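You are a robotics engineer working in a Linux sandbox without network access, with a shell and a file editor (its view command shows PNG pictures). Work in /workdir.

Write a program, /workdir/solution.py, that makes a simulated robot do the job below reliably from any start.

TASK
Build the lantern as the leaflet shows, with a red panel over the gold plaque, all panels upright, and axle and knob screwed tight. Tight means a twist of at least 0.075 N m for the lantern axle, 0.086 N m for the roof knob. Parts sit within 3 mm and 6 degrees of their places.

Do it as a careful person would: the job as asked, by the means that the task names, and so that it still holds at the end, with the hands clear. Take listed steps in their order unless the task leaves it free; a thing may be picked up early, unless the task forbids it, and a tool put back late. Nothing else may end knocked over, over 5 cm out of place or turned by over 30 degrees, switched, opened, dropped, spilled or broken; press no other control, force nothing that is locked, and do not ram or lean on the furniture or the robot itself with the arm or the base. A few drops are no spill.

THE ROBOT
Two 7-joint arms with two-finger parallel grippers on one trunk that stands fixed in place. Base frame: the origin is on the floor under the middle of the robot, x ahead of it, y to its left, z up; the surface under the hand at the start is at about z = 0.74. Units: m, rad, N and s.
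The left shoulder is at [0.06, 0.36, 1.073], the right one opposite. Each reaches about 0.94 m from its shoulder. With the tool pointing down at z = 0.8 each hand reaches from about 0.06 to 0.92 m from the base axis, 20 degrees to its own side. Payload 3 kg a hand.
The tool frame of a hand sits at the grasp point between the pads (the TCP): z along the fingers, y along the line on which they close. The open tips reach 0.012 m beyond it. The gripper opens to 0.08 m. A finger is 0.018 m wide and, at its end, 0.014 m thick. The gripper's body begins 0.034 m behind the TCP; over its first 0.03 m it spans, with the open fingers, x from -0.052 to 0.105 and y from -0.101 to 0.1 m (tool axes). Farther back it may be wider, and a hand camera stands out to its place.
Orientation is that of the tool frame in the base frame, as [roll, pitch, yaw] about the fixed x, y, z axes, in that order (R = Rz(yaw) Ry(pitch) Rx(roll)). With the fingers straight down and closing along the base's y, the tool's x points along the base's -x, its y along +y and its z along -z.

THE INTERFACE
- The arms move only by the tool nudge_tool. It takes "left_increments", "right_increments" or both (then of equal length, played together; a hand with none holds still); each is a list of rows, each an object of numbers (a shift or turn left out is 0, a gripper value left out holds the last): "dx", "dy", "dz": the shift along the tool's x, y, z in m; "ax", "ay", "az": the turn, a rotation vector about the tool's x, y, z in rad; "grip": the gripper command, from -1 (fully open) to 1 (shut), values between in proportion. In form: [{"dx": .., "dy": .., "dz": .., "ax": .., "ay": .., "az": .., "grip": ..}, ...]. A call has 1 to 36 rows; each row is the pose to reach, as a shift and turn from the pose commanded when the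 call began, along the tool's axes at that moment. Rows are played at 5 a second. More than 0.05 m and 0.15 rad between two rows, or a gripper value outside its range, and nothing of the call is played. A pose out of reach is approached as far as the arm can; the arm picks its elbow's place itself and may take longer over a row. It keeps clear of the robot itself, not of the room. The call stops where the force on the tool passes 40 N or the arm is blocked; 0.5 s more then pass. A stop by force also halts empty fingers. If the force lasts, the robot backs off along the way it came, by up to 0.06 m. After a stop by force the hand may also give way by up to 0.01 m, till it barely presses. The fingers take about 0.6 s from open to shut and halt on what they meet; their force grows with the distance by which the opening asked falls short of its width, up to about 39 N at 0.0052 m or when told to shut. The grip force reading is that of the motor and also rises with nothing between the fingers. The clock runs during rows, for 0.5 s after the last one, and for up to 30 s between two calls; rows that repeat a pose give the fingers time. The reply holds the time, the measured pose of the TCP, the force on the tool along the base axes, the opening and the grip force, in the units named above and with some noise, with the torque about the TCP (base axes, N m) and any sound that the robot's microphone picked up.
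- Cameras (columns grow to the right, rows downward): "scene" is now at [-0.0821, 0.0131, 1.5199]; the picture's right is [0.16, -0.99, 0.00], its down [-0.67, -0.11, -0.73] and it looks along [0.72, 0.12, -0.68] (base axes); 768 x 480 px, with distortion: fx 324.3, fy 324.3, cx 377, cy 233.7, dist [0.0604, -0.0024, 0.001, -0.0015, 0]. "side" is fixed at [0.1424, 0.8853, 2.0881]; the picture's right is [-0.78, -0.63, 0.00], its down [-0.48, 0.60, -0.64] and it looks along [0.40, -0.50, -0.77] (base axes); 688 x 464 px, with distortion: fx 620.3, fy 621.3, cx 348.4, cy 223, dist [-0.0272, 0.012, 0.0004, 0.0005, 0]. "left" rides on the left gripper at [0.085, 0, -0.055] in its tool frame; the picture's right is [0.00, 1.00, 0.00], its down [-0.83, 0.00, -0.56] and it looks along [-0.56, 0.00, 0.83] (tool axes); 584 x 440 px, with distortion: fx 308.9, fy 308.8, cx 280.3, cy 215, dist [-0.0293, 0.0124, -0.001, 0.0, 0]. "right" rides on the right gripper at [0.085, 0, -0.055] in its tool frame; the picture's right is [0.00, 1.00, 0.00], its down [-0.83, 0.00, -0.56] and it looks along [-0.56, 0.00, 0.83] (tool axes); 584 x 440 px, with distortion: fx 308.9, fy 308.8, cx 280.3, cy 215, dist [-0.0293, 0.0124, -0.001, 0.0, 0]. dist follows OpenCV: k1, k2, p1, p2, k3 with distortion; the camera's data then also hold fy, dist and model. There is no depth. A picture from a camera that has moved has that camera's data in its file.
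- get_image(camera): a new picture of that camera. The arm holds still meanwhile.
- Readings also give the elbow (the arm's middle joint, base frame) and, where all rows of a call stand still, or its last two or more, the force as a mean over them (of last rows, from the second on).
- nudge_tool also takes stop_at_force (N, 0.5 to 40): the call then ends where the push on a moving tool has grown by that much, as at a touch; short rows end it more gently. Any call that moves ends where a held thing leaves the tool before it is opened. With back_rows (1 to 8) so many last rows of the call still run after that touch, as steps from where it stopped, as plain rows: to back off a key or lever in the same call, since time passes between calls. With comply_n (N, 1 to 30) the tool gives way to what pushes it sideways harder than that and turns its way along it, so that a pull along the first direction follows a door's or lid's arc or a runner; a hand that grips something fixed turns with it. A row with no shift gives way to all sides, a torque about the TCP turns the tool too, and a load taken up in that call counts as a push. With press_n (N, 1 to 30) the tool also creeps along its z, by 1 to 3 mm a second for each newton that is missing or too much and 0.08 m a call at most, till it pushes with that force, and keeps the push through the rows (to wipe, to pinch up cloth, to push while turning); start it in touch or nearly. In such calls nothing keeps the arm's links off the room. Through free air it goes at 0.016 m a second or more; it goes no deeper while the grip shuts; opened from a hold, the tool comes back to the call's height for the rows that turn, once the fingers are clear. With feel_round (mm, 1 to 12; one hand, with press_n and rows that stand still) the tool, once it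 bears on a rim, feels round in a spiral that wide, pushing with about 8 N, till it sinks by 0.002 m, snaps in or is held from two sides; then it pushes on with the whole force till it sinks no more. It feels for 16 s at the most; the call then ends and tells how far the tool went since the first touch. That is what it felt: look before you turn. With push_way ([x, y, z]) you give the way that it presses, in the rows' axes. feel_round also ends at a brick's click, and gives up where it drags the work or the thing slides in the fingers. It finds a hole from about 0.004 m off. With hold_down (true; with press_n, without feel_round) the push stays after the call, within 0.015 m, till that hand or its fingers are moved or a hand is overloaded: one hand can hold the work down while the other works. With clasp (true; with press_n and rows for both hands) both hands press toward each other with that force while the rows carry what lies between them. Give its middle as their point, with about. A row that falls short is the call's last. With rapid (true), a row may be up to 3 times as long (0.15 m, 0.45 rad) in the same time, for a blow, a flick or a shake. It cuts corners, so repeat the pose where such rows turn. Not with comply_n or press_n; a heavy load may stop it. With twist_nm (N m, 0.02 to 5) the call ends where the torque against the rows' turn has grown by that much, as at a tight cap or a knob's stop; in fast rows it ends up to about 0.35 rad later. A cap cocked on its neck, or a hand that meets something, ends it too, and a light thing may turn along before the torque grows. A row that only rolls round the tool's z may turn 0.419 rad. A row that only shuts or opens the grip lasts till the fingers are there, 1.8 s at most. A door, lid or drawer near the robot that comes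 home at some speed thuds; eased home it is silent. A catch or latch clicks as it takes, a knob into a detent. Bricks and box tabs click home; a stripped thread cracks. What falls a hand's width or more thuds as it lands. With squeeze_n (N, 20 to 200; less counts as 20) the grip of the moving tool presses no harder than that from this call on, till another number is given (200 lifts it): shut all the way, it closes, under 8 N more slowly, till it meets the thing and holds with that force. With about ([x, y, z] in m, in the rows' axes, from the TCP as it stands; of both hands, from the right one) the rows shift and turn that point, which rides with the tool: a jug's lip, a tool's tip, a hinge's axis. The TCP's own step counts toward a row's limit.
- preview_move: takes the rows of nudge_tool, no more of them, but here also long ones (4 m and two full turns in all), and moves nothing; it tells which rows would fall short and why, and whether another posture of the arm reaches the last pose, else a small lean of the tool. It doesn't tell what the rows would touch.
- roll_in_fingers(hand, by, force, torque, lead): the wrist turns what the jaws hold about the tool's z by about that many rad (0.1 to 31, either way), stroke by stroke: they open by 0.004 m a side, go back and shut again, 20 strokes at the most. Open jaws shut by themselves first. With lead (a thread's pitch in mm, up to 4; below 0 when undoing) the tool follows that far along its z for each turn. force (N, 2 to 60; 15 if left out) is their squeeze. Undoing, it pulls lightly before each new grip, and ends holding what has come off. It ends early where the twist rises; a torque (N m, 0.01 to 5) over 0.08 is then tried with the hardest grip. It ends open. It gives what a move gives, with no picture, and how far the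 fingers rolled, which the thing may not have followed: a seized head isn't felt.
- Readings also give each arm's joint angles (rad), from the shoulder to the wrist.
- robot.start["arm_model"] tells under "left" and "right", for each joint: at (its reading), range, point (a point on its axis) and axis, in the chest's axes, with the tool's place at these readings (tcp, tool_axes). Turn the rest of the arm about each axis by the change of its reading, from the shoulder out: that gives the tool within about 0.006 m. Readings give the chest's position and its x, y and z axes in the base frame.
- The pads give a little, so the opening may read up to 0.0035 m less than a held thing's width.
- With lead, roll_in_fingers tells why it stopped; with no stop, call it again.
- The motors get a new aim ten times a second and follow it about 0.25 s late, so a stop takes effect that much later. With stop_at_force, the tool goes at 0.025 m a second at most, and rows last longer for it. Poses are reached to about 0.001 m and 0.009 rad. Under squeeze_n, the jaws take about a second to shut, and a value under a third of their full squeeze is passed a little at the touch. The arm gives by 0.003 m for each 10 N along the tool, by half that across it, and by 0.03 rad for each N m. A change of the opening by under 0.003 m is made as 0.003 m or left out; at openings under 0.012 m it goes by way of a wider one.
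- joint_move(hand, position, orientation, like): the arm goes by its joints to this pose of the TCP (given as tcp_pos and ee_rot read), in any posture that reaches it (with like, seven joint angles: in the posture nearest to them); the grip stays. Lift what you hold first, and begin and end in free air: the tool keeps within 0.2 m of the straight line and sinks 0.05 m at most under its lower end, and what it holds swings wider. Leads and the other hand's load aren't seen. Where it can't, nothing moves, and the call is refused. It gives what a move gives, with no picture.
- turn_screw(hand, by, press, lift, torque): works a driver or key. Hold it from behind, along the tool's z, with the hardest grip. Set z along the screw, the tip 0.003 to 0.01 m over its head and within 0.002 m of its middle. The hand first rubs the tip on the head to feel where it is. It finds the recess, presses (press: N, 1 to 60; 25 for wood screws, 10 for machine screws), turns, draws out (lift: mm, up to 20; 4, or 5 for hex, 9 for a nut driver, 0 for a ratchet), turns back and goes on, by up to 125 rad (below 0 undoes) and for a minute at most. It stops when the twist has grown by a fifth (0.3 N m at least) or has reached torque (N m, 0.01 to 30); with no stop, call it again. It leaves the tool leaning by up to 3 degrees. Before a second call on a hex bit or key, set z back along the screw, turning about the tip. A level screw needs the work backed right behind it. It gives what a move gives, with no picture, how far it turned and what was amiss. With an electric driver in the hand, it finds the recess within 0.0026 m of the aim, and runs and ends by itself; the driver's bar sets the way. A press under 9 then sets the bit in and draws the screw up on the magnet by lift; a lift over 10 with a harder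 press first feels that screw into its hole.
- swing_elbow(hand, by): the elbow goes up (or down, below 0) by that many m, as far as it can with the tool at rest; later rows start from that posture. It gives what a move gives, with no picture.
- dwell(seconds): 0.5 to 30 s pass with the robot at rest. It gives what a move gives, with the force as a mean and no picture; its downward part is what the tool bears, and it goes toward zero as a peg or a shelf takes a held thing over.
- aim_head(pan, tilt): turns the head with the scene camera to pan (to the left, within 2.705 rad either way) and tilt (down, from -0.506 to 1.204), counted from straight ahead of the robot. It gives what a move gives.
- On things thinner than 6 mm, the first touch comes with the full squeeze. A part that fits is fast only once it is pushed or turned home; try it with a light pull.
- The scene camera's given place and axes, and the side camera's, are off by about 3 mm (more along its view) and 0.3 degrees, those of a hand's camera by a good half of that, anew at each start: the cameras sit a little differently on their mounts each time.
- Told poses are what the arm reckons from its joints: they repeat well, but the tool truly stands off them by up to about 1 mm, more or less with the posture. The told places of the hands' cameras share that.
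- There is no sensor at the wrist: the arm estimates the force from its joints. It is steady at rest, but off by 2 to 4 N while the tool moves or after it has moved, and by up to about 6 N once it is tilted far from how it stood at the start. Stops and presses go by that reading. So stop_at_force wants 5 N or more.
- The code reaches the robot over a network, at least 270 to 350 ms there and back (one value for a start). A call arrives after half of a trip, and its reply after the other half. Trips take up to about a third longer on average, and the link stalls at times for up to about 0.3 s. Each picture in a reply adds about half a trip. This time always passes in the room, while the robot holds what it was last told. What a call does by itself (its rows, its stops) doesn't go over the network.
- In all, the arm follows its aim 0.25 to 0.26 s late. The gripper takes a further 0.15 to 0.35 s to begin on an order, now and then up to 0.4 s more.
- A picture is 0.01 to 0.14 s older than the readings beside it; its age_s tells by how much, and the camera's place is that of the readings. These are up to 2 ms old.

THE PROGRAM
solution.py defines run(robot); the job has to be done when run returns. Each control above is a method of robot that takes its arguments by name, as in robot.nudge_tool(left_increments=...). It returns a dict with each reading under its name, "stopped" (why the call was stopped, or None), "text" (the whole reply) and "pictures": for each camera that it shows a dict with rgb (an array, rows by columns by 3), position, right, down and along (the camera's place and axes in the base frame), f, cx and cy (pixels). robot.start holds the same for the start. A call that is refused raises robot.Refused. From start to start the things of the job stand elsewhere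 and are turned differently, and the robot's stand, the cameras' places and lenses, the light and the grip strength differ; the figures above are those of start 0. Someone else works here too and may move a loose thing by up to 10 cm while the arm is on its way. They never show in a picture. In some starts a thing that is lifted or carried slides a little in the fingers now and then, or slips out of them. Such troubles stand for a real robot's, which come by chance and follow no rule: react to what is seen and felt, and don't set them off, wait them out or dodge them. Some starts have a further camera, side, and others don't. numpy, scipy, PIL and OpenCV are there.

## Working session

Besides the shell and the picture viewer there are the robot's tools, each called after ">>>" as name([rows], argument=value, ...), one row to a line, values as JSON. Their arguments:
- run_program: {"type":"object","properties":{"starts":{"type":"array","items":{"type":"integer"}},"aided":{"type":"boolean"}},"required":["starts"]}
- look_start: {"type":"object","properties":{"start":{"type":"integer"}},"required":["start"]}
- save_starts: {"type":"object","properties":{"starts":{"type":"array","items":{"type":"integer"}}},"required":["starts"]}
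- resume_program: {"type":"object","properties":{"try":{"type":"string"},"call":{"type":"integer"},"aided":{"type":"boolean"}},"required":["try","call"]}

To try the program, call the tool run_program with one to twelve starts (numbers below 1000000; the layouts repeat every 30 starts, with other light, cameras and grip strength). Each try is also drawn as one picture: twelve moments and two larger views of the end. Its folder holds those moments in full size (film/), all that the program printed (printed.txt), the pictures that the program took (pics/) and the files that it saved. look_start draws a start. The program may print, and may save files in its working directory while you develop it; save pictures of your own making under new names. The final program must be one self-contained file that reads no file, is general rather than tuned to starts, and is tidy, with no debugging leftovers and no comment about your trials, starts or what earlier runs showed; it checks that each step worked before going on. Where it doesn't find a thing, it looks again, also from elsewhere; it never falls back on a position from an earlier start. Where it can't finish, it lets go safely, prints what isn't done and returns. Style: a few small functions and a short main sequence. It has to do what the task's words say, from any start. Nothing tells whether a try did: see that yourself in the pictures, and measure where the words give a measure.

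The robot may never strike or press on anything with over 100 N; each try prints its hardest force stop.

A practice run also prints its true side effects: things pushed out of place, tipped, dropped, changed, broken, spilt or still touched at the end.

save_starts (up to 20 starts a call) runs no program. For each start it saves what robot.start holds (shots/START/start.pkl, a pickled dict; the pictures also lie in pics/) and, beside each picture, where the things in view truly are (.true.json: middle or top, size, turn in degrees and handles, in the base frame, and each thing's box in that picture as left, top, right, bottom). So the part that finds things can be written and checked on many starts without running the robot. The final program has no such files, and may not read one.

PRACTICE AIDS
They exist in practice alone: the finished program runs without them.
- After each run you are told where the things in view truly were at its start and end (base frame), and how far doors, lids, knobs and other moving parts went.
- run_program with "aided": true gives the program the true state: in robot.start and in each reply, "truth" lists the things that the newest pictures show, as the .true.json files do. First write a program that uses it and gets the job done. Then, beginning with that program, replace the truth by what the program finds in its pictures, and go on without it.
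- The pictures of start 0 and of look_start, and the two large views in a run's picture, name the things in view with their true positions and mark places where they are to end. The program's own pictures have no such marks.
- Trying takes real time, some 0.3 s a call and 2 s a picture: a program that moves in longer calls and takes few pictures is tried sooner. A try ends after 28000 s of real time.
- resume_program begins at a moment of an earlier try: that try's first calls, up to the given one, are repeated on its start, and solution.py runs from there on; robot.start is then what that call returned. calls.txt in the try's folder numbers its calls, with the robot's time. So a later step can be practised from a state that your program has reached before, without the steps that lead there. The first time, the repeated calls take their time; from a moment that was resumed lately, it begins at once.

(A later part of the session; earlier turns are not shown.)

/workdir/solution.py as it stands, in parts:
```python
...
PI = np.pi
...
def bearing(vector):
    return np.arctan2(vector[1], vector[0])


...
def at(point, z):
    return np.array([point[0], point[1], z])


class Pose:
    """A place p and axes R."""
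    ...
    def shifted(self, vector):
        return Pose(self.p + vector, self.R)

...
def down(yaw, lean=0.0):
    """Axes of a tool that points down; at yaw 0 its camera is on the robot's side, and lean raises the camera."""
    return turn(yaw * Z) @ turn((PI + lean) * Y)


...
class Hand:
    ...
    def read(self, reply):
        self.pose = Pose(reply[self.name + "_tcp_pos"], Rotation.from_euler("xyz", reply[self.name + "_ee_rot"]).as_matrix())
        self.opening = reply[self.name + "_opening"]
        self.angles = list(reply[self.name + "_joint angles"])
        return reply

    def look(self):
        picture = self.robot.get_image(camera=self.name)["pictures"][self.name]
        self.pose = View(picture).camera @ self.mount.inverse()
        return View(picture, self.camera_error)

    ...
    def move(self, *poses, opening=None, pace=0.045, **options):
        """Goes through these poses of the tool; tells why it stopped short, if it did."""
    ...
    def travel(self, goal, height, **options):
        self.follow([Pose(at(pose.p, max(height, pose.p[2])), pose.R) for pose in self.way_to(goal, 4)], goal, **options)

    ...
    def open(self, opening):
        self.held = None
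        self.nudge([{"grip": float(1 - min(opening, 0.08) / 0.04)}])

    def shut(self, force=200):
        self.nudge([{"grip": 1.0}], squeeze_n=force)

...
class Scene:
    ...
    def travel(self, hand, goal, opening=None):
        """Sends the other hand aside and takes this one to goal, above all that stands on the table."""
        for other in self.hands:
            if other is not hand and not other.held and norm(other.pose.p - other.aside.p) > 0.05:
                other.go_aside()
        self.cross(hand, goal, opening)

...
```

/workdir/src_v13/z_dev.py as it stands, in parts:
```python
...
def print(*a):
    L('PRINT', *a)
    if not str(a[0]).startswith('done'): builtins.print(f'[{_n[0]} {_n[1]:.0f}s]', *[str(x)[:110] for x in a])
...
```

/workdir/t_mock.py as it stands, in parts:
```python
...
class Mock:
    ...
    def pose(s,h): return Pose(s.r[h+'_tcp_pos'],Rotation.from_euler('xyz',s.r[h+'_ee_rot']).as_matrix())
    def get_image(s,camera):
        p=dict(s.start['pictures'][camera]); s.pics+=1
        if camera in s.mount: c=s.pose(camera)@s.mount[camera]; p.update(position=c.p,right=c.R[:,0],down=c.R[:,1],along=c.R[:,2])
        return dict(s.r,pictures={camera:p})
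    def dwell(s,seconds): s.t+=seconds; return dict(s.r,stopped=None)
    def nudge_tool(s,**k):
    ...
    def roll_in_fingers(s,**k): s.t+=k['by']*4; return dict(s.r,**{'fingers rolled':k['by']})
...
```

```bash
cd /workdir && ls -d runs/013*; cut -c1-200 runs/013*/printed.txt | head -40; tail -25 runs/013*/solution.py | cut -c1-220; grep -h -E "squeeze_n': 200" runs/03[356]*/log.txt | grep -E "o 0.007" | cut -c1-140
```

```text
runs/013_start4
 left t 90.1 cmd [0.6317 0.0262 0.9287] at [0.632, 0.026, 0.928] [3.14, -0.005, 1.253] F [-0.2, 1.7, 1.2] T [-0.43, -0.03, 0.18] open 0.0147 0.1 stop None
 left t 94.2 cmd [0.6317 0.0262 0.9287] at [0.632, 0.0255, 0.9285] [3.136, 0.002, -3.03] F [2.7, 1.6, 0.6] T [-0.2, 0.32, 0.01] open 0.0147 0.2 stop None
free 0.1 [-0.01, 0.05, -0.01, 0.02, 0.05, 0.05, 0.01, -0.02, 0.09, 0.03] 0.026 [2.1, -0.1, 0.2] -0.258
free -0.1 [-0.04, 0.08, 0.05, -0.05, 0.07, 0.11, 0.11, 0.06, 0.16, 0.14] 0.069 [-0.6, 1.9, 0.9] 0.674
grip left t 120.5 cmd [0.6317 0.0262 0.9287] at [0.6323, 0.0258, 0.9286] [3.14, 0.002, -3.037] F [-0.7, 2.3, 1.0] T [-0.31, 0.01, 0.13] open 0.0073 39.1 stop None
held 0.1 [0.15, 0.16, 0.22, 0.22, 0.23, 0.14, 0.09, 0.17, 0.0, 0.1, 0.06, 0.12, 0.03, 0.04, 0.04, 0.2, 0.0, 0.07, 0.11, -0.06] 0.104 [2.2, 1.0, 1.5] -1.194
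held -0.1 [-0.14, 0.04, 0.02, 0.04, 0.03, 0.08, 0.03, -0.05, 0.06, 0.09, 0.12, 0.1] 0.035 [-0.4, -0.4, 0.4] -0.079
held 0.1 [0.08, 0.06, 0.08, 0.12, 0.04, 0.07, 0.09, 0.16, 0.11, 0.18, 0.12, 0.26, 0.14, 0.25, 0.29, 0.27, 0.24, 0.23, 0.24, 0.22] 0.163 [0.2, 1.3, -0.1] -1.934
grip left t 194.9 cmd [0.6317 0.0262 0.9287] at [0.6315, 0.0257, 0.9289] [-3.141, -0.004, 0.454] F [-0.2, 1.6, -0.1] T [-0.2, 0.12, 0.12] open 0.0297 0.0 stop None
        return s.pic()
def both(robot,L,R,pl,Rl,pr,Rr,**kw):
    rows={}
    ds=[(a,np.r_[a.R.T@(np.array(p)-a.p),Rot.from_matrix(a.R.T@Q).as_rotvec()]) for a,p,Q in ((L,pl,Rl),(R,pr,Rr))]
    n=int(max(max(np.linalg.norm(d[:3])/0.048,np.linalg.norm(d[3:])/0.145) for a,d in ds))+1
    for a,d in ds: rows[a.n+'_increments']=[dict(zip(('dx','dy','dz','ax','ay','az'),map(float,d*(i+1)/n))) for i in range(n)]
    rep=robot.nudge_tool(**rows,**kw); L.p,L.R,R.p,R.R=np.array(pl),Rl,np.array(pr),Rr
    L.show(rep); R.show(rep)
B=np.array([0.6319,0.026,0])
def run(robot):
    L=Arm(robot,'left'); R=Arm(robot,'right')
    show=L.show
    def sweep(tag,a,n,pic=0):
        L.show=lambda *a:None
        o=[]
        for i in range(n):
            rep=L.go(L.p,L.R@rz(a),hold=1); o.append(rep['left_torque'][2])
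            if pic and i%pic==pic-1: L.pic()
        print(tag,a,o,np.mean(o).round(3),rep['left_ft_force'],rep['left_joint angles'][6]); L.show=show
    L.go(L.p,L.R@rz(-2.5)); L.go(L.p,L.R@rz(-2.0))
    sweep('free',0.1,10); sweep('free',-0.1,10)
    L.grip(0,squeeze_n=200); L.pic()
    sweep('held',0.1,20,4); sweep('held',-0.1,12,2)
    sweep('held',0.1,20,4)
    L.grip(0.03)
[45 126s] nudge l 1 {'squeeze_n': 200} [0.541, 0.2624, 0.9275] F [-0.4, 0.3, -0.4] o 0.0074 24.6 q [ 0.   0.1  0.2  2.4 -0.   0.7  0. ] 
[90 242s] nudge l 1 {'squeeze_n': 200} [0.5786, 0.3358, 0.9285] F [-1.0, -2.2, 1.2] o 0.0076 30.2 q [-1.   0.3  1.1  2.3 -0.4  0.7  0.2] 
[83 227s] nudge l 1 {'squeeze_n': 200} [0.531, 0.0812, 0.928] F [2.0, 0.3, 0.0] o 0.0077 25.8 q [ 0.4  0.2  0.2  2.2 -0.1  0.7  0.1] 
[57 167s] nudge l 1 {'squeeze_n': 200} [0.5664, 0.2702, 0.9284] F [-0.1, -0.5, 1.1] o 0.0073 37.3 q [-0.9  0.3  1.1  2.3 -0.4  0.7  0.1] 
[63 194s] nudge l 1 {'squeeze_n': 200} [0.6311, 0.1637, 0.9283] F [0.1, 0.7, 1.0] o 0.0076 36.5 q [ 0.2  0.3  0.2  2.  -0.1  0.8  0. ] 
[97 280s] nudge l 1 {'squeeze_n': 200} [0.6313, 0.1639, 0.9276] F [-0.6, 1.1, -1.1] o 0.0076 36.8 q [ 0.2  0.3  0.2  2.  -0.1  0.8 -0. ] 
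[41 108s] nudge l 1 {'squeeze_n': 200} [0.5804, 0.2684, 0.9284] F [-0.6, 1.8, -0.2] o 0.0073 40.3 q [ 0.1  0.1  0.   2.3 -0.   0.7 -0.1] 
[41 106s] nudge l 1 {'squeeze_n': 200} [0.621, 0.1776, 0.928] F [-0.4, 0.4, 1.0] o 0.0076 34.2 q [ 0.2  0.3  0.1  2.1 -0.1  0.8 -0.1] 
[46 126s] nudge l 1 {'squeeze_n': 200} [0.5508, 0.267, 0.9281] F [1.5, 1.4, -0.1] o 0.0075 34.5 q [ 0.3  0.1 -0.1  2.4  0.   0.7  0.1] 
[55 174s] nudge l 1 {'squeeze_n': 200} [0.5424, 0.0885, 0.9278] F [1.3, 1.0, 0.5] o 0.0073 38.3 q [ 0.3  0.2  0.2  2.2 -0.1  0.7  0.2] 
[57 156s] nudge l 1 {'squeeze_n': 200} [0.5471, 0.2556, 0.9286] F [-2.0, 0.1, 1.3] o 0.0073 24.8 q [ 0.2  0.1 -0.   2.4 -0.   0.7  0.1] 
[48 137s] nudge l 1 {'squeeze_n': 200} [0.565, 0.1499, 0.9278] F [-0.7, -1.4, 0.3] o 0.0076 32.7 q [-0.8  0.6  1.3  2.2 -0.7  0.9  0.4] 
[63 180s] nudge l 1 {'squeeze_n': 200} [0.5291, 0.1234, 0.9278] F [-1.0, 0.1, 1.6] o 0.0072 37.4 q [ 0.   0.2  0.4  2.3 -0.1  0.7  0.2] 
```

```bash
cd /workdir && sed -n '84,88p' runs/036_start233/calls.txt && python - <<'E'
s=open('solution_v13.py').read()
s+='''

def run(robot):
    class R2:
        start = dict(robot.start, pictures={"left": robot.get_image(camera="left")["pictures"]["left"]})
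    hand = Hand(R2, "left"); hand.robot = robot
    p = np.array([0.6358, -0.0114, 0.930])
    tool = Pose(p, down(bearing(p - hand.shoulder) - PI / 4))
    def go():
        hand.move(Pose(at(hand.pose.p, 0.975), hand.pose.R), opening=0.0235)
        hand.travel(Pose(at(p, 0.975), tool.R), 0, opening=0.0235); hand.move(tool, stop_at_force=10)
    for torque in (0.09, 0.11, 0.13, 0.16):
        go()
        try:
            r = hand.read(robot.roll_in_fingers(hand="left", by=2.0, force=60, torque=torque, lead=1.5))
            print(torque, r["stopped"], r["fingers rolled"], r["strokes"], r["time"])
        except robot.Refused as e:
            print(torque, "refused", e); hand.read(robot.dwell(seconds=1))
    def sweep(tag):
        out = []
        for k in range(16):
            r = hand.read(robot.nudge_tool(left_increments=[{"az": 0.06}])); out.append(r["left_torque"][2])
        print(tag, out, "mean of last 12", np.mean(out[4:]).round(3), "grip", r["left_finger_force"])
    go(); sweep("open")
    go(); hand.shut(); sweep("held"); hand.open(0.0235)
    hand.move(hand.pose.shifted(0.05 * Z)); hand.look()
'''
open('solution.py','w').write(s)
E
```

```text
84 318.9 s get_image
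85 322.6 s nudge_tool
86 322.9 s get_image
87 327.7 s nudge_tool
88 330.9 s nudge_tool
```

>>> resume_program(try="036_start233", call=86)

```text
start 233: the program ran to its end; ended at 456 s after 59 calls; force stops 0; side effects: none; picture: runs/038_start233/film.png
truly, at the start (base frame, m): lantern base middle [0.75, 0.013, 0.759], turned 8.0 degrees; ring lamp middle [0.493, 0.05, 0.75], turned 174.0 degrees; carp drum middle [0.547, -0.094, 0.775], turned -82.0 degrees; grooved post middle [0.506, 0.467, 0.817], turned 8.0 degrees; grooved post middle [0.516, 0.392, 0.817], turned 8.0 degrees; grooved post middle [0.527, 0.318, 0.817], turned 8.0 degrees; grooved post middle [0.571, 0.476, 0.817], turned 8.0 degrees; grooved post middle [0.582, 0.402, 0.817], turned 8.0 degrees; grooved post middle [0.592, 0.327, 0.817], turned 8.0 degrees; red silk panel middle [0.639, -0.198, 0.809], turned -112.0 degrees; yellow silk panel middle [0.597, -0.3, 0.809], turned -112.0 degrees; red silk panel middle [0.687, -0.218, 0.809], turned -112.0 degrees; yellow silk panel middle [0.645, -0.32, 0.809], turned -112.0 degrees; red silk panel middle [0.735, -0.237, 0.809], turned -112.0 degrees; yellow silk panel middle [0.689, -0.337, 0.809], turned -112.0 degrees; lantern roof middle [0.896, 0.292, 0.767], turned -172.0 degrees
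truly, at the end (base frame, m): lantern base middle [0.635, -0.016, 0.759], turned -24.0 degrees; ring lamp middle [0.543, -0.53, 0.75], turned 114.0 degrees; carp drum middle [0.728, -0.486, 0.775], turned -113.0 degrees; grooved post middle [0.506, 0.467, 0.817], turned 8.0 degrees; grooved post middle [0.516, 0.392, 0.817], turned 8.0 degrees; grooved post middle [0.527, 0.318, 0.817], turned 8.0 degrees; grooved post middle [0.571, 0.476, 0.817], turned 8.0 degrees; grooved post middle [0.582, 0.402, 0.817], turned 8.0 degrees; grooved post middle [0.592, 0.327, 0.817], turned 8.0 degrees; red silk panel middle [0.639, -0.198, 0.809], turned -112.0 degrees; yellow silk panel middle [0.597, -0.3, 0.809], turned -112.0 degrees; red silk panel middle [0.687, -0.218, 0.809], turned -112.0 degrees; yellow silk panel middle [0.645, -0.32, 0.809], turned -112.0 degrees; red silk panel middle [0.735, -0.237, 0.809], turned -112.0 degrees; yellow silk panel middle [0.689, -0.337, 0.809], turned -112.0 degrees; lantern roof middle [0.896, 0.292, 0.767], turned -172.0 degrees
0.09 the twist at the wrist rose to the torque asked for 0.035 2 342.2
0.11 None 2.007 3 367.4
0.13 None 2.007 2 386.1
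0.16 None 2.007 2 403.7
open [0.27, 0.24, 0.1, 0.18, 0.18, 0.14, 0.01, -0.02, -0.12, 0.0, -0.07, 0.0, 0.0, 0.01, 0.05, 0.12] mean of last 12 0.025 grip 0.0
held [0.24, 0.19, 0.21, 0.14, 0.09, 0.15, 0.02, 0.1, -0.08, 0.06, 0.14, 0.17, 0.27, 0.38, 0.35, 0.32] mean of last 12 0.164 grip 25.3
```

```bash
cd /workdir && cp solution_v13.py solution.py && cmp solution.py runs/037_start238/solution.py && echo restored
```

```text
restored
```

>>> run_program(starts=[250,251,252,253,254,255,256,257,258,259,260,261])

```text
start 250: the program ran to its end; ended at 1274 s after 423 calls; force stops 0; side effects: none; picture: runs/039_start250/film.png
truly, at the start (base frame, m): lantern base middle [0.79, 0.015, 0.759], turned 2.0 degrees; ring lamp middle [0.627, 0.119, 0.75], turned 85.0 degrees; carp drum middle [0.612, 0.028, 0.775], turned -162.0 degrees; grooved post middle [0.568, 0.482, 0.817], turned 0.0 degrees; grooved post middle [0.567, 0.407, 0.817], turned 0.0 degrees; grooved post middle [0.567, 0.332, 0.817], turned 0.0 degrees; grooved post middle [0.634, 0.482, 0.817], turned 0.0 degrees; grooved post middle [0.633, 0.407, 0.817], turned 0.0 degrees; grooved post middle [0.633, 0.332, 0.817], turned 0.0 degrees; red silk panel middle [0.65, -0.221, 0.809], turned -55.0 degrees; yellow silk panel middle [0.713, -0.311, 0.809], turned -55.0 degrees; red silk panel middle [0.692, -0.191, 0.809], turned -55.0 degrees; yellow silk panel middle [0.755, -0.281, 0.809], turned -55.0 degrees; red silk panel middle [0.735, -0.161, 0.809], turned -55.0 degrees; yellow silk panel middle [0.794, -0.254, 0.809], turned -55.0 degrees; lantern roof middle [0.857, 0.324, 0.767], turned 123.0 degrees
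truly, at the end (base frame, m): lantern base middle [0.625, 0.001, 0.759], turned -37.0 degrees; ring lamp middle [0.627, 0.005, 0.774], turned 49.0 degrees; carp drum middle [0.627, 0.004, 0.839], turned -160.0 degrees; grooved post middle [0.695, -0.047, 0.819], turned -37.0 degrees; grooved post middle [0.616, -0.08, 0.819], turned -97.0 degrees; grooved post middle [0.549, -0.028, 0.819], turned -37.0 degrees; grooved post middle [0.56, 0.056, 0.819], turned -97.0 degrees; grooved post middle [0.638, 0.089, 0.819], turned -38.0 degrees; grooved post middle [0.706, 0.038, 0.819], turned 23.0 degrees; red silk panel middle [0.582, -0.055, 0.825], turned -38.0 degrees; yellow silk panel middle [0.657, -0.063, 0.825], turned 23.0 degrees; red silk panel middle [0.701, -0.006, 0.825], turned -98.0 degrees; yellow silk panel middle [0.674, 0.063, 0.825], turned -37.0 degrees; red silk panel middle [0.6, 0.073, 0.825], turned 23.0 degrees; yellow silk panel middle [0.554, 0.015, 0.825], turned 83.0 degrees; lantern roof middle [0.628, 0.005, 0.907], turned -158.0 degrees
done: finding the parts
trouble: the drum isn't seen where it was
done: bringing the base within reach
the axle is within 0.5 mm of its seat and takes the full twist
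done: axle
done: finding the plaque
done: lamp
done: drum
done: post in socket 1
done: post in socket 2
done: post in socket 3
done: post in socket 4
done: post in socket 5
done: post in socket 6
done: red panel on side 1
done: red panel on side 3
done: red panel on side 5
done: yellow panel on side 2
done: yellow panel on side 4
done: yellow panel on side 6
done: roof
the knob is within 1.5 mm of its seat and takes the full twist
done: knob

start 251: the program ran to its end; ended at 1083 s after 365 calls; force stops 0; side effects: none; picture: runs/039_start251/film.png
truly, at the start (base frame, m): lantern base middle [0.831, -0.043, 0.759], turned -90.0 degrees; ring lamp middle [0.672, -0.159, 0.75], turned -22.0 degrees; carp drum middle [0.639, -0.033, 0.775], turned 87.0 degrees; grooved post middle [0.582, 0.389, 0.817], turned 7.0 degrees; grooved post middle [0.591, 0.315, 0.817], turned 7.0 degrees; grooved post middle [0.6, 0.24, 0.817], turned 7.0 degrees; grooved post middle [0.648, 0.397, 0.817], turned 7.0 degrees; grooved post middle [0.657, 0.322, 0.817], turned 7.0 degrees; grooved post middle [0.666, 0.248, 0.817], turned 7.0 degrees; red silk panel middle [0.668, -0.303, 0.809], turned -91.0 degrees; yellow silk panel middle [0.666, -0.413, 0.809], turned -91.0 degrees; red silk panel middle [0.72, -0.304, 0.809], turned -91.0 degrees; yellow silk panel middle [0.718, -0.414, 0.809], turned -91.0 degrees; red silk panel middle [0.772, -0.305, 0.809], turned -91.0 degrees; yellow silk panel middle [0.765, -0.415, 0.809], turned -91.0 degrees; lantern roof middle [0.87, 0.205, 0.767], turned -96.0 degrees
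truly, at the end (base frame, m): lantern base middle [0.621, -0.004, 0.759], turned -111.0 degrees; ring lamp middle [0.625, -0.005, 0.774], turned -43.0 degrees; carp drum middle [0.626, -0.005, 0.839], turned 97.0 degrees; grooved post middle [0.572, 0.061, 0.819], turned 9.0 degrees; grooved post middle [0.542, -0.018, 0.819], turned -51.0 degrees; grooved post middle [0.594, -0.085, 0.819], turned -112.0 degrees; grooved post middle [0.678, -0.072, 0.819], turned -52.0 degrees; grooved post middle [0.71, 0.008, 0.819], turned 9.0 degrees; grooved post middle [0.656, 0.074, 0.819], turned -52.0 degrees; red silk panel middle [0.557, 0.021, 0.825], turned -111.0 degrees; yellow silk panel middle [0.567, -0.051, 0.825], turned -52.0 degrees; red silk panel middle [0.635, -0.079, 0.825], turned -171.0 degrees; yellow silk panel middle [0.695, -0.031, 0.825], turned -112.0 degrees; red silk panel middle [0.682, 0.042, 0.825], turned -51.0 degrees; yellow silk panel middle [0.613, 0.067, 0.825], turned -171.0 degrees; lantern roof middle [0.626, -0.005, 0.907], turned 9.0 degrees
done: finding the parts
done: bringing the base within reach
the axle is within 0.7 mm of its seat and takes the full twist
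done: axle
done: finding the plaque
done: lamp
done: drum
done: post in socket 1
done: post in socket 2
done: post in socket 3
done: post in socket 4
done: post in socket 5
done: post in socket 6
done: red panel on side 1
done: red panel on side 3
done: red panel on side 5
done: yellow panel on side 2
done: yellow panel on side 4
done: yellow panel on side 6
done: roof
the knob is within 0.3 mm of its seat and takes the full twist
done: knob

start 252: the program ran to its end; ended at 1192 s after 401 calls; force stops 0; side effects: none; picture: runs/039_start252/film.png
truly, at the start (base frame, m): lantern base middle [0.804, -0.029, 0.759], turned 89.0 degrees; ring lamp middle [0.5, 0.246, 0.75], turned -15.0 degrees; carp drum middle [0.615, -0.12, 0.775], turned 84.0 degrees; grooved post middle [0.588, 0.42, 0.817], turned -4.0 degrees; grooved post middle [0.582, 0.345, 0.817], turned -4.0 degrees; grooved post middle [0.576, 0.27, 0.817], turned -4.0 degrees; grooved post middle [0.653, 0.415, 0.817], turned -4.0 degrees; grooved post middle [0.648, 0.34, 0.817], turned -4.0 degrees; grooved post middle [0.642, 0.266, 0.817], turned -4.0 degrees; red silk panel middle [0.668, -0.298, 0.809], turned -75.0 degrees; yellow silk panel middle [0.696, -0.404, 0.809], turned -75.0 degrees; red silk panel middle [0.718, -0.285, 0.809], turned -75.0 degrees; yellow silk panel middle [0.746, -0.391, 0.809], turned -75.0 degrees; red silk panel middle [0.769, -0.272, 0.809], turned -75.0 degrees; yellow silk panel middle [0.792, -0.379, 0.809], turned -75.0 degrees; lantern roof middle [0.896, 0.302, 0.767], turned 106.0 degrees
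truly, at the end (base frame, m): lantern base middle [0.632, -0.002, 0.759], turned 53.0 degrees; ring lamp middle [0.629, 0.0, 0.774], turned -33.0 degrees; carp drum middle [0.629, 0.002, 0.839], turned 95.0 degrees; grooved post middle [0.68, 0.069, 0.819], turned -67.0 degrees; grooved post middle [0.713, -0.009, 0.819], turned -7.0 degrees; grooved post middle [0.662, -0.077, 0.819], turned -67.0 degrees; grooved post middle [0.577, -0.067, 0.819], turned -6.0 degrees; grooved post middle [0.545, 0.011, 0.819], turned -67.0 degrees; grooved post middle [0.596, 0.079, 0.819], turned -8.0 degrees; red silk panel middle [0.687, -0.044, 0.825], turned -127.0 degrees; yellow silk panel middle [0.697, 0.031, 0.825], turned -67.0 degrees; red silk panel middle [0.638, 0.074, 0.825], turned -7.0 degrees; yellow silk panel middle [0.571, 0.046, 0.825], turned 53.0 degrees; red silk panel middle [0.56, -0.028, 0.825], turned -67.0 degrees; yellow silk panel middle [0.619, -0.072, 0.825], turned -7.0 degrees; lantern roof middle [0.629, 0.001, 0.907], turned 173.0 degrees
done: finding the parts
trouble: the drum has slipped out of the fingers
done: bringing the base within reach
the axle is within 0.3 mm of its seat and turns no deeper
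done: axle
done: finding the plaque
done: lamp
done: drum
done: post in socket 1
done: post in socket 2
done: post in socket 3
done: post in socket 4
done: post in socket 5
done: post in socket 6
done: red panel on side 1
done: red panel on side 3
done: red panel on side 5
done: yellow panel on side 2
done: yellow panel on side 4
done: yellow panel on side 6
done: roof
the knob is within 1.5 mm of its seat and takes the full twist
done: knob

start 253: the program ran to its end; ended at 1243 s after 419 calls; force stops 0; side effects: none; picture: runs/039_start253/film.png
truly, at the start (base frame, m): lantern base middle [0.807, 0.041, 0.759], turned -101.0 degrees; ring lamp middle [0.678, 0.262, 0.75], turned -105.0 degrees; carp drum middle [0.63, 0.086, 0.775], turned 114.0 degrees; grooved post middle [0.526, 0.456, 0.817], turned 1.0 degrees; grooved post middle [0.527, 0.381, 0.817], turned 1.0 degrees; grooved post middle [0.528, 0.306, 0.817], turned 1.0 degrees; grooved post middle [0.592, 0.457, 0.817], turned 1.0 degrees; grooved post middle [0.593, 0.382, 0.817], turned 1.0 degrees; grooved post middle [0.594, 0.307, 0.817], turned 1.0 degrees; red silk panel middle [0.583, -0.202, 0.809], turned -89.0 degrees; yellow silk panel middle [0.585, -0.312, 0.809], turned -89.0 degrees; red silk panel middle [0.635, -0.201, 0.809], turned -89.0 degrees; yellow silk panel middle [0.637, -0.311, 0.809], turned -89.0 degrees; red silk panel middle [0.687, -0.2, 0.809], turned -89.0 degrees; yellow silk panel middle [0.684, -0.31, 0.809], turned -89.0 degrees; lantern roof middle [0.88, 0.314, 0.767], turned -177.0 degrees
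truly, at the end (base frame, m): lantern base middle [0.629, 0.01, 0.759], turned -129.0 degrees; ring lamp middle [0.632, 0.008, 0.774], turned -129.0 degrees; carp drum middle [0.633, 0.007, 0.839], turned 120.0 degrees; grooved post middle [0.602, 0.087, 0.819], turned -9.0 degrees; grooved post middle [0.687, 0.073, 0.819], turned 51.0 degrees; grooved post middle [0.549, 0.021, 0.819], turned -69.0 degrees; grooved post middle [0.579, -0.058, 0.819], turned -131.0 degrees; grooved post middle [0.663, -0.072, 0.819], turned -69.0 degrees; grooved post middle [0.717, -0.005, 0.819], turned -9.0 degrees; red silk panel middle [0.576, 0.054, 0.825], turned -130.0 degrees; yellow silk panel middle [0.565, -0.019, 0.825], turned -69.0 degrees; red silk panel middle [0.62, -0.065, 0.825], turned 171.0 degrees; yellow silk panel middle [0.69, -0.038, 0.825], turned -128.0 degrees; red silk panel middle [0.702, 0.035, 0.825], turned -69.0 degrees; yellow silk panel middle [0.645, 0.08, 0.825], turned 171.0 degrees; lantern roof middle [0.633, 0.008, 0.907], turned -69.0 degrees
done: finding the parts
done: bringing the base within reach
the axle is within 1.3 mm of its seat and turns no deeper
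done: axle
done: finding the plaque
done: lamp
done: drum
done: post in socket 1
trouble: the post 2 has slipped out of the fingers
done: post in socket 2
done: post in socket 3
done: post in socket 4
done: post in socket 5
done: post in socket 6
done: red panel on side 1
done: red panel on side 3
done: red panel on side 5
done: yellow panel on side 2
done: yellow panel on side 4
done: yellow panel on side 6
done: roof
the knob is within 1.7 mm of its seat and takes the full twist
done: knob

start 254: the program ran to its end; ended at 1212 s after 385 calls; force stops 0; side effects: none; picture: runs/039_start254/film.png
truly, at the start (base frame, m): lantern base middle [0.86, -0.012, 0.759], turned -89.0 degrees; ring lamp middle [0.654, -0.029, 0.75], turned -131.0 degrees; carp drum middle [0.562, -0.057, 0.775], turned 120.0 degrees; grooved post middle [0.566, 0.486, 0.817], turned -3.0 degrees; grooved post middle [0.562, 0.411, 0.817], turned -3.0 degrees; grooved post middle [0.558, 0.336, 0.817], turned -3.0 degrees; grooved post middle [0.632, 0.482, 0.817], turned -3.0 degrees; grooved post middle [0.628, 0.407, 0.817], turned -3.0 degrees; grooved post middle [0.624, 0.332, 0.817], turned -3.0 degrees; red silk panel middle [0.61, -0.231, 0.809], turned -73.0 degrees; yellow silk panel middle [0.643, -0.336, 0.809], turned -73.0 degrees; red silk panel middle [0.66, -0.216, 0.809], turned -73.0 degrees; yellow silk panel middle [0.692, -0.321, 0.809], turned -73.0 degrees; red silk panel middle [0.709, -0.201, 0.809], turned -73.0 degrees; yellow silk panel middle [0.737, -0.307, 0.809], turned -73.0 degrees; lantern roof middle [0.81, 0.305, 0.767], turned -175.0 degrees
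truly, at the end (base frame, m): lantern base middle [0.643, -0.008, 0.759], turned -99.0 degrees; ring lamp middle [0.648, -0.009, 0.774], turned -127.0 degrees; carp drum middle [0.646, -0.009, 0.839], turned 111.0 degrees; grooved post middle [0.634, -0.092, 0.819], turned -99.0 degrees; grooved post middle [0.567, -0.039, 0.819], turned -39.0 degrees; grooved post middle [0.581, 0.045, 0.819], turned 21.0 degrees; grooved post middle [0.661, 0.075, 0.819], turned -39.0 degrees; grooved post middle [0.726, 0.021, 0.819], turned 21.0 degrees; grooved post middle [0.713, -0.063, 0.819], turned -39.0 degrees; red silk panel middle [0.574, 0.002, 0.825], turned -99.0 degrees; yellow silk panel middle [0.602, -0.067, 0.825], turned -39.0 degrees; red silk panel middle [0.675, -0.078, 0.825], turned -159.0 degrees; yellow silk panel middle [0.72, -0.022, 0.825], turned -99.0 degrees; red silk panel middle [0.694, 0.047, 0.825], turned -39.0 degrees; yellow silk panel middle [0.622, 0.06, 0.825], turned 21.0 degrees; lantern roof middle [0.647, -0.008, 0.907], turned 141.0 degrees
done: finding the parts
done: bringing the base within reach
the axle is within 0.5 mm of its seat and turns no deeper
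done: axle
done: finding the plaque
done: lamp
done: drum
done: post in socket 1
done: post in socket 2
done: post in socket 3
done: post in socket 4
done: post in socket 5
done: post in socket 6
done: red panel on side 1
done: red panel on side 3
done: red panel on side 5
done: yellow panel on side 2
done: yellow panel on side 4
done: yellow panel on side 6
done: roof
the knob is within 0.2 mm of its seat and takes the full twist
done: knob

start 255: the program ran to its end; ended at 1565 s after 540 calls; force stops 0; side effects: none; picture: runs/039_start255/film.png
truly, at the start (base frame, m): lantern base middle [0.739, 0.043, 0.759], turned -86.0 degrees; ring lamp middle [0.563, 0.019, 0.75], turned -112.0 degrees; carp drum middle [0.751, -0.153, 0.775], turned 146.0 degrees; grooved post middle [0.602, 0.476, 0.817], turned -17.0 degrees; grooved post middle [0.58, 0.404, 0.817], turned -17.0 degrees; grooved post middle [0.557, 0.333, 0.817], turned -17.0 degrees; grooved post middle [0.665, 0.456, 0.817], turned -17.0 degrees; grooved post middle [0.643, 0.385, 0.817], turned -17.0 degrees; grooved post middle [0.62, 0.313, 0.817], turned -17.0 degrees; red silk panel middle [0.551, -0.164, 0.809], turned -90.0 degrees; yellow silk panel middle [0.552, -0.274, 0.809], turned -90.0 degrees; red silk panel middle [0.603, -0.164, 0.809], turned -90.0 degrees; yellow silk panel middle [0.604, -0.274, 0.809], turned -90.0 degrees; red silk panel middle [0.655, -0.164, 0.809], turned -90.0 degrees; yellow silk panel middle [0.651, -0.274, 0.809], turned -90.0 degrees; lantern roof middle [0.907, 0.322, 0.767], turned 66.0 degrees
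truly, at the end (base frame, m): lantern base middle [0.614, 0.023, 0.759], turned -105.0 degrees; ring lamp middle [0.618, 0.022, 0.774], turned -115.0 degrees; carp drum middle [0.618, 0.022, 0.839], turned -144.0 degrees; grooved post middle [0.536, 0.0, 0.819], turned -45.0 degrees; grooved post middle [0.7, 0.045, 0.819], turned 16.0 degrees; grooved post middle [0.558, 0.082, 0.819], turned -105.0 degrees; grooved post middle [0.64, 0.105, 0.819], turned -44.0 degrees; grooved post middle [0.679, -0.037, 0.819], turned -44.0 degrees; grooved post middle [0.597, -0.06, 0.819], turned -104.0 degrees; red silk panel middle [0.546, 0.04, 0.825], turned -105.0 degrees; yellow silk panel middle [0.566, -0.029, 0.825], turned -45.0 degrees; red silk panel middle [0.637, -0.049, 0.825], turned -164.0 degrees; yellow silk panel middle [0.69, 0.005, 0.825], turned -104.0 degrees; red silk panel middle [0.67, 0.075, 0.825], turned -45.0 degrees; yellow silk panel middle [0.598, 0.093, 0.825], turned -164.0 degrees; lantern roof middle [0.618, 0.023, 0.907], turned 135.0 degrees
done: finding the parts
trouble: the lamp isn't seen where it was
done: bringing the base within reach
the axle is within 0.7 mm of its seat and turns no deeper
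done: axle
done: finding the plaque
done: lamp
done: drum
done: post in socket 1
trouble: the post 2 has slipped out of the fingers
done: post in socket 2
done: post in socket 3
done: post in socket 4
trouble: the post 6 has slipped out of the fingers
done: post in socket 5
done: post in socket 6
done: red panel on side 1
trouble: the red panel 2 has slipped out of the fingers
trouble: the red panel 2 has slipped out of the fingers
done: red panel on side 3
done: red panel on side 5
done: yellow panel on side 2
done: yellow panel on side 4
done: yellow panel on side 6
done: roof
the knob is within 0.1 mm of its seat and takes the full twist
done: knob

start 256: the program ran to its end; ended at 1154 s after 381 calls; force stops 0; side effects: none; picture: runs/039_start256/film.png
truly, at the start (base frame, m): lantern base middle [0.767, 0.0, 0.759], turned -98.0 degrees; ring lamp middle [0.568, 0.066, 0.75], turned -16.0 degrees; carp drum middle [0.588, -0.022, 0.775], turned -65.0 degrees; grooved post middle [0.568, 0.436, 0.817], turned -4.0 degrees; grooved post middle [0.563, 0.361, 0.817], turned -4.0 degrees; grooved post middle [0.558, 0.286, 0.817], turned -4.0 degrees; grooved post middle [0.634, 0.431, 0.817], turned -4.0 degrees; grooved post middle [0.629, 0.356, 0.817], turned -4.0 degrees; grooved post middle [0.623, 0.281, 0.817], turned -4.0 degrees; red silk panel middle [0.729, -0.212, 0.809], turned -127.0 degrees; yellow silk panel middle [0.663, -0.3, 0.809], turned -127.0 degrees; red silk panel middle [0.771, -0.243, 0.809], turned -127.0 degrees; yellow silk panel middle [0.704, -0.331, 0.809], turned -127.0 degrees; red silk panel middle [0.812, -0.275, 0.809], turned -127.0 degrees; yellow silk panel middle [0.742, -0.36,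 0.809], turned -127.0 degrees; lantern roof middle [0.913, 0.242, 0.767], turned 1.0 degrees
truly, at the end (base frame, m): lantern base middle [0.62, -0.003, 0.759], turned -107.0 degrees; ring lamp middle [0.624, -0.004, 0.774], turned -36.0 degrees; carp drum middle [0.625, -0.005, 0.839], turned -53.0 degrees; grooved post middle [0.599, -0.085, 0.819], turned -106.0 degrees; grooved post middle [0.541, -0.022, 0.819], turned -47.0 degrees; grooved post middle [0.567, 0.058, 0.819], turned 14.0 degrees; grooved post middle [0.649, 0.077, 0.819], turned -47.0 degrees; grooved post middle [0.707, 0.014, 0.819], turned 13.0 degrees; grooved post middle [0.682, -0.066, 0.819], turned -46.0 degrees; red silk panel middle [0.554, 0.017, 0.825], turned -108.0 degrees; yellow silk panel middle [0.569, -0.053, 0.825], turned -48.0 degrees; red silk panel middle [0.641, -0.076, 0.825], turned -167.0 degrees; yellow silk panel middle [0.695, -0.025, 0.825], turned -107.0 degrees; red silk panel middle [0.677, 0.046, 0.825], turned -47.0 degrees; yellow silk panel middle [0.609, 0.068, 0.825], turned -167.0 degrees; lantern roof middle [0.624, -0.004, 0.907], turned 71.0 degrees
done: finding the parts
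done: bringing the base within reach
the axle is within 0.6 mm of its seat and turns no deeper
done: axle
done: finding the plaque
done: lamp
done: drum
done: post in socket 1
done: post in socket 2
done: post in socket 3
done: post in socket 4
done: post in socket 5
done: post in socket 6
done: red panel on side 1
done: red panel on side 3
done: red panel on side 5
done: yellow panel on side 2
done: yellow panel on side 4
done: yellow panel on side 6
done: roof
the knob is within 0.3 mm of its seat and takes the full twist
done: knob

start 257: the program ran to its end; ended at 1411 s after 459 calls; force stops 0; side effects: none; picture: runs/039_start257/film.png
truly, at the start (base frame, m): lantern base middle [0.717, -0.104, 0.759], turned -89.0 degrees; ring lamp middle [0.549, -0.089, 0.75], turned -51.0 degrees; carp drum middle [0.562, -0.189, 0.775], turned -67.0 degrees; grooved post middle [0.615, 0.343, 0.817], turned -17.0 degrees; grooved post middle [0.593, 0.271, 0.817], turned -17.0 degrees; grooved post middle [0.572, 0.2, 0.817], turned -17.0 degrees; grooved post middle [0.678, 0.324, 0.817], turned -17.0 degrees; grooved post middle [0.657, 0.252, 0.817], turned -17.0 degrees; grooved post middle [0.635, 0.181, 0.817], turned -17.0 degrees; red silk panel middle [0.545, -0.346, 0.809], turned -101.0 degrees; yellow silk panel middle [0.523, -0.453, 0.809], turned -101.0 degrees; red silk panel middle [0.596, -0.356, 0.809], turned -101.0 degrees; yellow silk panel middle [0.574, -0.464, 0.809], turned -101.0 degrees; red silk panel middle [0.647, -0.366, 0.809], turned -101.0 degrees; yellow silk panel middle [0.62, -0.473, 0.809], turned -101.0 degrees; lantern roof middle [0.868, 0.204, 0.767], turned 127.0 degrees
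truly, at the end (base frame, m): lantern base middle [0.59, -0.05, 0.759], turned 171.0 degrees; ring lamp middle [0.589, -0.054, 0.774], turned -46.0 degrees; carp drum middle [0.589, -0.054, 0.839], turned -76.0 degrees; grooved post middle [0.504, -0.041, 0.819], turned -69.0 degrees; grooved post middle [0.558, 0.025, 0.819], turned -9.0 degrees; grooved post middle [0.642, 0.013, 0.819], turned -69.0 degrees; grooved post middle [0.673, -0.067, 0.819], turned -9.0 degrees; grooved post middle [0.62, -0.133, 0.819], turned -69.0 degrees; grooved post middle [0.535, -0.12, 0.819], turned -9.0 degrees; red silk panel middle [0.6, 0.019, 0.825], turned 171.0 degrees; yellow silk panel middle [0.531, -0.008, 0.825], turned -129.0 degrees; red silk panel middle [0.52, -0.08, 0.825], turned -68.0 degrees; yellow silk panel middle [0.577, -0.126, 0.825], turned 171.0 degrees; red silk panel middle [0.647, -0.1, 0.825], turned -129.0 degrees; yellow silk panel middle [0.657, -0.026, 0.825], turned -68.0 degrees; lantern roof middle [0.589, -0.054, 0.907], turned -128.0 degrees
done: finding the parts
done: bringing the base within reach
trouble: the left hand met something on its way to the axle
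the axle is within 1.8 mm of its seat and takes the full twist
done: axle
done: finding the plaque
done: lamp
done: drum
done: post in socket 1
done: post in socket 2
done: post in socket 3
done: post in socket 4
done: post in socket 5
done: post in socket 6
done: red panel on side 1
done: red panel on side 3
done: red panel on side 5
done: yellow panel on side 2
done: yellow panel on side 4
done: yellow panel on side 6
done: roof
the knob is within 2.0 mm of its seat and takes the full twist
done: knob

start 258: the program ran to its end; ended at 1402 s after 499 calls; force stops 0; side effects: none; picture: runs/039_start258/film.png
truly, at the start (base frame, m): lantern base middle [0.825, 0.016, 0.759], turned -1.0 degrees; ring lamp middle [0.665, -0.062, 0.75], turned -73.0 degrees; carp drum middle [0.542, -0.094, 0.775], turned -159.0 degrees; grooved post middle [0.636, 0.499, 0.817], turned 0.0 degrees; grooved post middle [0.636, 0.424, 0.817], turned 0.0 degrees; grooved post middle [0.636, 0.349, 0.817], turned 0.0 degrees; grooved post middle [0.702, 0.499, 0.817], turned 0.0 degrees; grooved post middle [0.702, 0.424, 0.817], turned 0.0 degrees; grooved post middle [0.702, 0.349, 0.817], turned 0.0 degrees; red silk panel middle [0.728, -0.177, 0.809], turned -81.0 degrees; yellow silk panel middle [0.745, -0.285, 0.809], turned -81.0 degrees; red silk panel middle [0.78, -0.169, 0.809], turned -81.0 degrees; yellow silk panel middle [0.797, -0.277, 0.809], turned -81.0 degrees; red silk panel middle [0.831, -0.161, 0.809], turned -81.0 degrees; yellow silk panel middle [0.843, -0.27, 0.809], turned -81.0 degrees; lantern roof middle [0.891, 0.383, 0.767], turned 13.0 degrees
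truly, at the end (base frame, m): lantern base middle [0.626, -0.001, 0.759], turned -10.0 degrees; ring lamp middle [0.627, 0.003, 0.774], turned -23.0 degrees; carp drum middle [0.627, 0.003, 0.839], turned -153.0 degrees; grooved post middle [0.71, -0.011, 0.819], turned -10.0 degrees; grooved post middle [0.656, -0.077, 0.82], turned -70.0 degrees; grooved post middle [0.572, -0.061, 0.82], turned -10.0 degrees; grooved post middle [0.598, 0.083, 0.819], turned -10.0 degrees; grooved post middle [0.543, 0.019, 0.819], turned -70.0 degrees; grooved post middle [0.681, 0.068, 0.819], turned -70.0 degrees; red silk panel middle [0.682, -0.115, 0.796], turned -68.0 degrees; yellow silk panel middle [0.689, -0.277, 0.809], turned -88.0 degrees; red silk panel middle [0.738, -0.166, 0.809], turned -88.0 degrees; yellow silk panel middle [0.741, -0.276, 0.809], turned -88.0 degrees; red silk panel middle [0.79, -0.165, 0.809], turned -88.0 degrees; yellow silk panel middle [0.782, -0.275, 0.809], turned -88.0 degrees; lantern roof middle [0.891, 0.383, 0.767], turned 13.0 degrees
done: finding the parts
done: bringing the base within reach
the axle is within 0.3 mm of its seat and turns no deeper
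done: axle
done: finding the plaque
done: lamp
done: drum
done: post in socket 1
done: post in socket 2
done: post in socket 3
done: post in socket 4
trouble: the post 5 has slipped out of the fingers
done: post in socket 5
done: post in socket 6
trouble: the red panel 1 has slipped out of the fingers
trouble: no hand gets at the red panel 1
trouble: no hand gets at the red panel 1
trouble: no hand gets at the red panel 1
trouble: no hand gets at the red panel 1
trouble: no hand gets at the red panel 1
trouble: no hand gets at the red panel 1
trouble: no hand gets at the red panel 1
Stopped: no success in 8 tries. Not done: red panel on side 1, red panel on side 3, red panel on side 5, yellow panel on side 2, yellow panel on side 4, yellow panel on side 6, roof, knob

start 259: the program ran to its end; ended at 1282 s after 420 calls; force stops 1, the hardest at 40 N; side effects: none; picture: runs/039_start259/film.png
truly, at the start (base frame, m): lantern base middle [0.858, 0.03, 0.759], turned -80.0 degrees; ring lamp middle [0.659, 0.127, 0.75], turned -51.0 degrees; carp drum middle [0.657, 0.033, 0.775], turned 7.0 degrees; grooved post middle [0.661, 0.454, 0.817], turned 13.0 degrees; grooved post middle [0.678, 0.381, 0.817], turned 13.0 degrees; grooved post middle [0.696, 0.308, 0.817], turned 13.0 degrees; grooved post middle [0.725, 0.469, 0.817], turned 13.0 degrees; grooved post middle [0.742, 0.396, 0.817], turned 13.0 degrees; grooved post middle [0.76, 0.323, 0.817], turned 13.0 degrees; red silk panel middle [0.727, -0.208, 0.809], turned -76.0 degrees; yellow silk panel middle [0.754, -0.315, 0.809], turned -76.0 degrees; red silk panel middle [0.777, -0.195, 0.809], turned -76.0 degrees; yellow silk panel middle [0.805, -0.302, 0.809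], turned -76.0 degrees; red silk panel middle [0.828, -0.182, 0.809], turned -76.0 degrees; yellow silk panel middle [0.85, -0.29, 0.809], turned -76.0 degrees; lantern roof middle [0.947, 0.293, 0.767], turned 173.0 degrees
truly, at the end (base frame, m): lantern base middle [0.651, 0.004, 0.759], turned -102.0 degrees; ring lamp middle [0.655, 0.003, 0.774], turned -67.0 degrees; carp drum middle [0.656, 0.003, 0.839], turned 10.0 degrees; grooved post middle [0.592, 0.06, 0.819], turned 19.0 degrees; grooved post middle [0.575, -0.024, 0.819], turned -42.0 degrees; grooved post middle [0.638, -0.08, 0.819], turned -102.0 degrees; grooved post middle [0.719, -0.053, 0.819], turned -42.0 degrees; grooved post middle [0.736, 0.03, 0.819], turned 19.0 degrees; grooved post middle [0.672, 0.087, 0.819], turned -42.0 degrees; red silk panel middle [0.583, 0.017, 0.825], turned -102.0 degrees; yellow silk panel middle [0.633, 0.074, 0.825], turned 19.0 degrees; red silk panel middle [0.678, -0.067, 0.825], turned -161.0 degrees; yellow silk panel middle [0.606, -0.051, 0.825], turned -42.0 degrees; red silk panel middle [0.705, 0.059, 0.825], turned -42.0 degrees; yellow silk panel middle [0.728, -0.012, 0.825], turned -101.0 degrees; lantern roof middle [0.655, 0.003, 0.907], turned -161.0 degrees
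done: finding the parts
trouble: the left hand stopped in row 12 (left hand): the force on the tool passed its limit at 40 N (the readings are from after the stop); the commanded pose is now the measured one
done: bringing the base within reach
the axle is within 0.3 mm of its seat and takes the full twist
done: axle
done: finding the plaque
done: lamp
done: drum
done: post in socket 1
done: post in socket 2
done: post in socket 3
done: post in socket 4
done: post in socket 5
done: post in socket 6
done: red panel on side 1
done: red panel on side 3
done: red panel on side 5
trouble: the yellow panel 1 has slipped out of the fingers
done: yellow panel on side 2
done: yellow panel on side 4
done: yellow panel on side 6
done: roof
the knob is within 1.5 mm of its seat and takes the full twist
done: knob

start 260: the program ran to its end; ended at 1383 s after 480 calls; force stops 0; side effects: none; picture: runs/039_start260/film.png
truly, at the start (base frame, m): lantern base middle [0.752, -0.075, 0.759], turned 175.0 degrees; ring lamp middle [0.538, -0.119, 0.75], turned -168.0 degrees; carp drum middle [0.846, -0.295, 0.775], turned 62.0 degrees; grooved post middle [0.554, 0.303, 0.817], turned -7.0 degrees; grooved post middle [0.546, 0.229, 0.817], turned -7.0 degrees; grooved post middle [0.537, 0.154, 0.817], turned -7.0 degrees; grooved post middle [0.62, 0.295, 0.817], turned -7.0 degrees; grooved post middle [0.611, 0.221, 0.817], turned -7.0 degrees; grooved post middle [0.603, 0.146, 0.817], turned -7.0 degrees; red silk panel middle [0.594, -0.313, 0.809], turned -101.0 degrees; yellow silk panel middle [0.573, -0.421, 0.809], turned -101.0 degrees; red silk panel middle [0.645, -0.323, 0.809], turned -101.0 degrees; yellow silk panel middle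 [0.624, -0.431, 0.809], turned -101.0 degrees; red silk panel middle [0.696, -0.333, 0.809], turned -101.0 degrees; yellow silk panel middle [0.67, -0.44, 0.809], turned -101.0 degrees; lantern roof middle [0.79, 0.195, 0.767], turned -179.0 degrees
truly, at the end (base frame, m): lantern base middle [0.576, -0.082, 0.759], turned 154.0 degrees; ring lamp middle [0.574, -0.087, 0.774], turned -126.0 degrees; carp drum middle [0.575, -0.087, 0.839], turned 19.0 degrees; grooved post middle [0.498, -0.05, 0.819], turned 34.0 degrees; grooved post middle [0.568, -0.001, 0.819], turned -26.0 degrees; grooved post middle [0.644, -0.039, 0.819], turned 34.0 degrees; grooved post middle [0.651, -0.122, 0.819], turned -26.0 degrees; grooved post middle [0.581, -0.171, 0.819], turned -86.0 degrees; grooved post middle [0.505, -0.134, 0.819], turned -25.0 degrees; red silk panel middle [0.607, -0.02, 0.825], turned 154.0 degrees; yellow silk panel middle [0.533, -0.026, 0.825], turned -145.0 degrees; red silk panel middle [0.501, -0.092, 0.825], turned -85.0 degrees; yellow silk panel middle [0.543, -0.153, 0.825], turned 155.0 degrees; red silk panel middle [0.617, -0.147, 0.825], turned -145.0 degrees; yellow silk panel middle [0.648, -0.08, 0.825], turned -85.0 degrees; lantern roof middle [0.575, -0.086, 0.907], turned 155.0 degrees
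done: finding the parts
done: bringing the base within reach
the axle is within 0.3 mm of its seat and takes the full twist
done: axle
done: finding the plaque
trouble: the lamp has slipped out of the fingers
done: lamp
trouble: the drum has slipped out of the fingers
done: drum
done: post in socket 1
done: post in socket 2
done: post in socket 3
done: post in socket 4
done: post in socket 5
done: post in socket 6
done: red panel on side 1
done: red panel on side 3
done: red panel on side 5
done: yellow panel on side 2
done: yellow panel on side 4
done: yellow panel on side 6
done: roof
the knob is within 0.4 mm of its seat and takes the full twist
done: knob

start 261: the program ran to its end; ended at 1269 s after 414 calls; force stops 0; side effects: none; picture: runs/039_start261/film.png
truly, at the start (base frame, m): lantern base middle [0.672, 0.003, 0.759], turned -97.0 degrees; ring lamp middle [0.503, -0.068, 0.75], turned -132.0 degrees; carp drum middle [0.792, -0.185, 0.775], turned -116.0 degrees; grooved post middle [0.564, 0.389, 0.817], turned 7.0 degrees; grooved post middle [0.573, 0.314, 0.817], turned 7.0 degrees; grooved post middle [0.582, 0.24, 0.817], turned 7.0 degrees; grooved post middle [0.629, 0.397, 0.817], turned 7.0 degrees; grooved post middle [0.638, 0.323, 0.817], turned 7.0 degrees; grooved post middle [0.647, 0.248, 0.817], turned 7.0 degrees; red silk panel middle [0.538, -0.205, 0.809], turned -104.0 degrees; yellow silk panel middle [0.512, -0.312, 0.809], turned -104.0 degrees; red silk panel middle [0.589, -0.218, 0.809], turned -104.0 degrees; yellow silk panel middle [0.562, -0.324, 0.809], turned -104.0 degrees; red silk panel middle [0.639, -0.23, 0.809], turned -104.0 degrees; yellow silk panel middle [0.608,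 -0.336, 0.809], turned -104.0 degrees; lantern roof middle [0.894, 0.257, 0.767], turned -89.0 degrees
truly, at the end (base frame, m): lantern base middle [0.635, 0.004, 0.759], turned -133.0 degrees; ring lamp middle [0.638, 0.0, 0.774], turned -141.0 degrees; carp drum middle [0.638, 0.0, 0.839], turned -95.0 degrees; grooved post middle [0.614, 0.083, 0.819], turned -13.0 degrees; grooved post middle [0.556, 0.021, 0.819], turned 46.0 degrees; grooved post middle [0.58, -0.061, 0.819], turned -13.0 degrees; grooved post middle [0.663, -0.08, 0.819], turned -74.0 degrees; grooved post middle [0.721, -0.019, 0.819], turned -14.0 degrees; grooved post middle [0.697, 0.062, 0.819], turned 46.0 degrees; red silk panel middle [0.585, 0.052, 0.825], turned -133.0 degrees; yellow silk panel middle [0.568, -0.019, 0.825], turned -74.0 degrees; red silk panel middle [0.621, -0.071, 0.825], turned 166.0 degrees; yellow silk panel middle [0.692, -0.05, 0.825], turned -133.0 degrees; red silk panel middle [0.709, 0.022, 0.825], turned -73.0 degrees; yellow silk panel middle [0.655, 0.072, 0.825], turned 166.0 degrees; lantern roof middle [0.639, 0.001, 0.907], turned -14.0 degrees
done: finding the parts
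done: bringing the base within reach
the axle is within 1.1 mm of its seat and takes the full twist
done: axle
done: finding the plaque
done: lamp
trouble: the drum isn't seen where it was
done: drum
done: post in socket 1
done: post in socket 2
done: post in socket 3
done: post in socket 4
done: post in socket 5
done: post in socket 6
done: red panel on side 1
done: red panel on side 3
done: red panel on side 5
done: yellow panel on side 2
done: yellow panel on side 4
done: yellow panel on side 6
done: roof
the knob is within 0.6 mm of its seat and takes the full twist
done: knob
```

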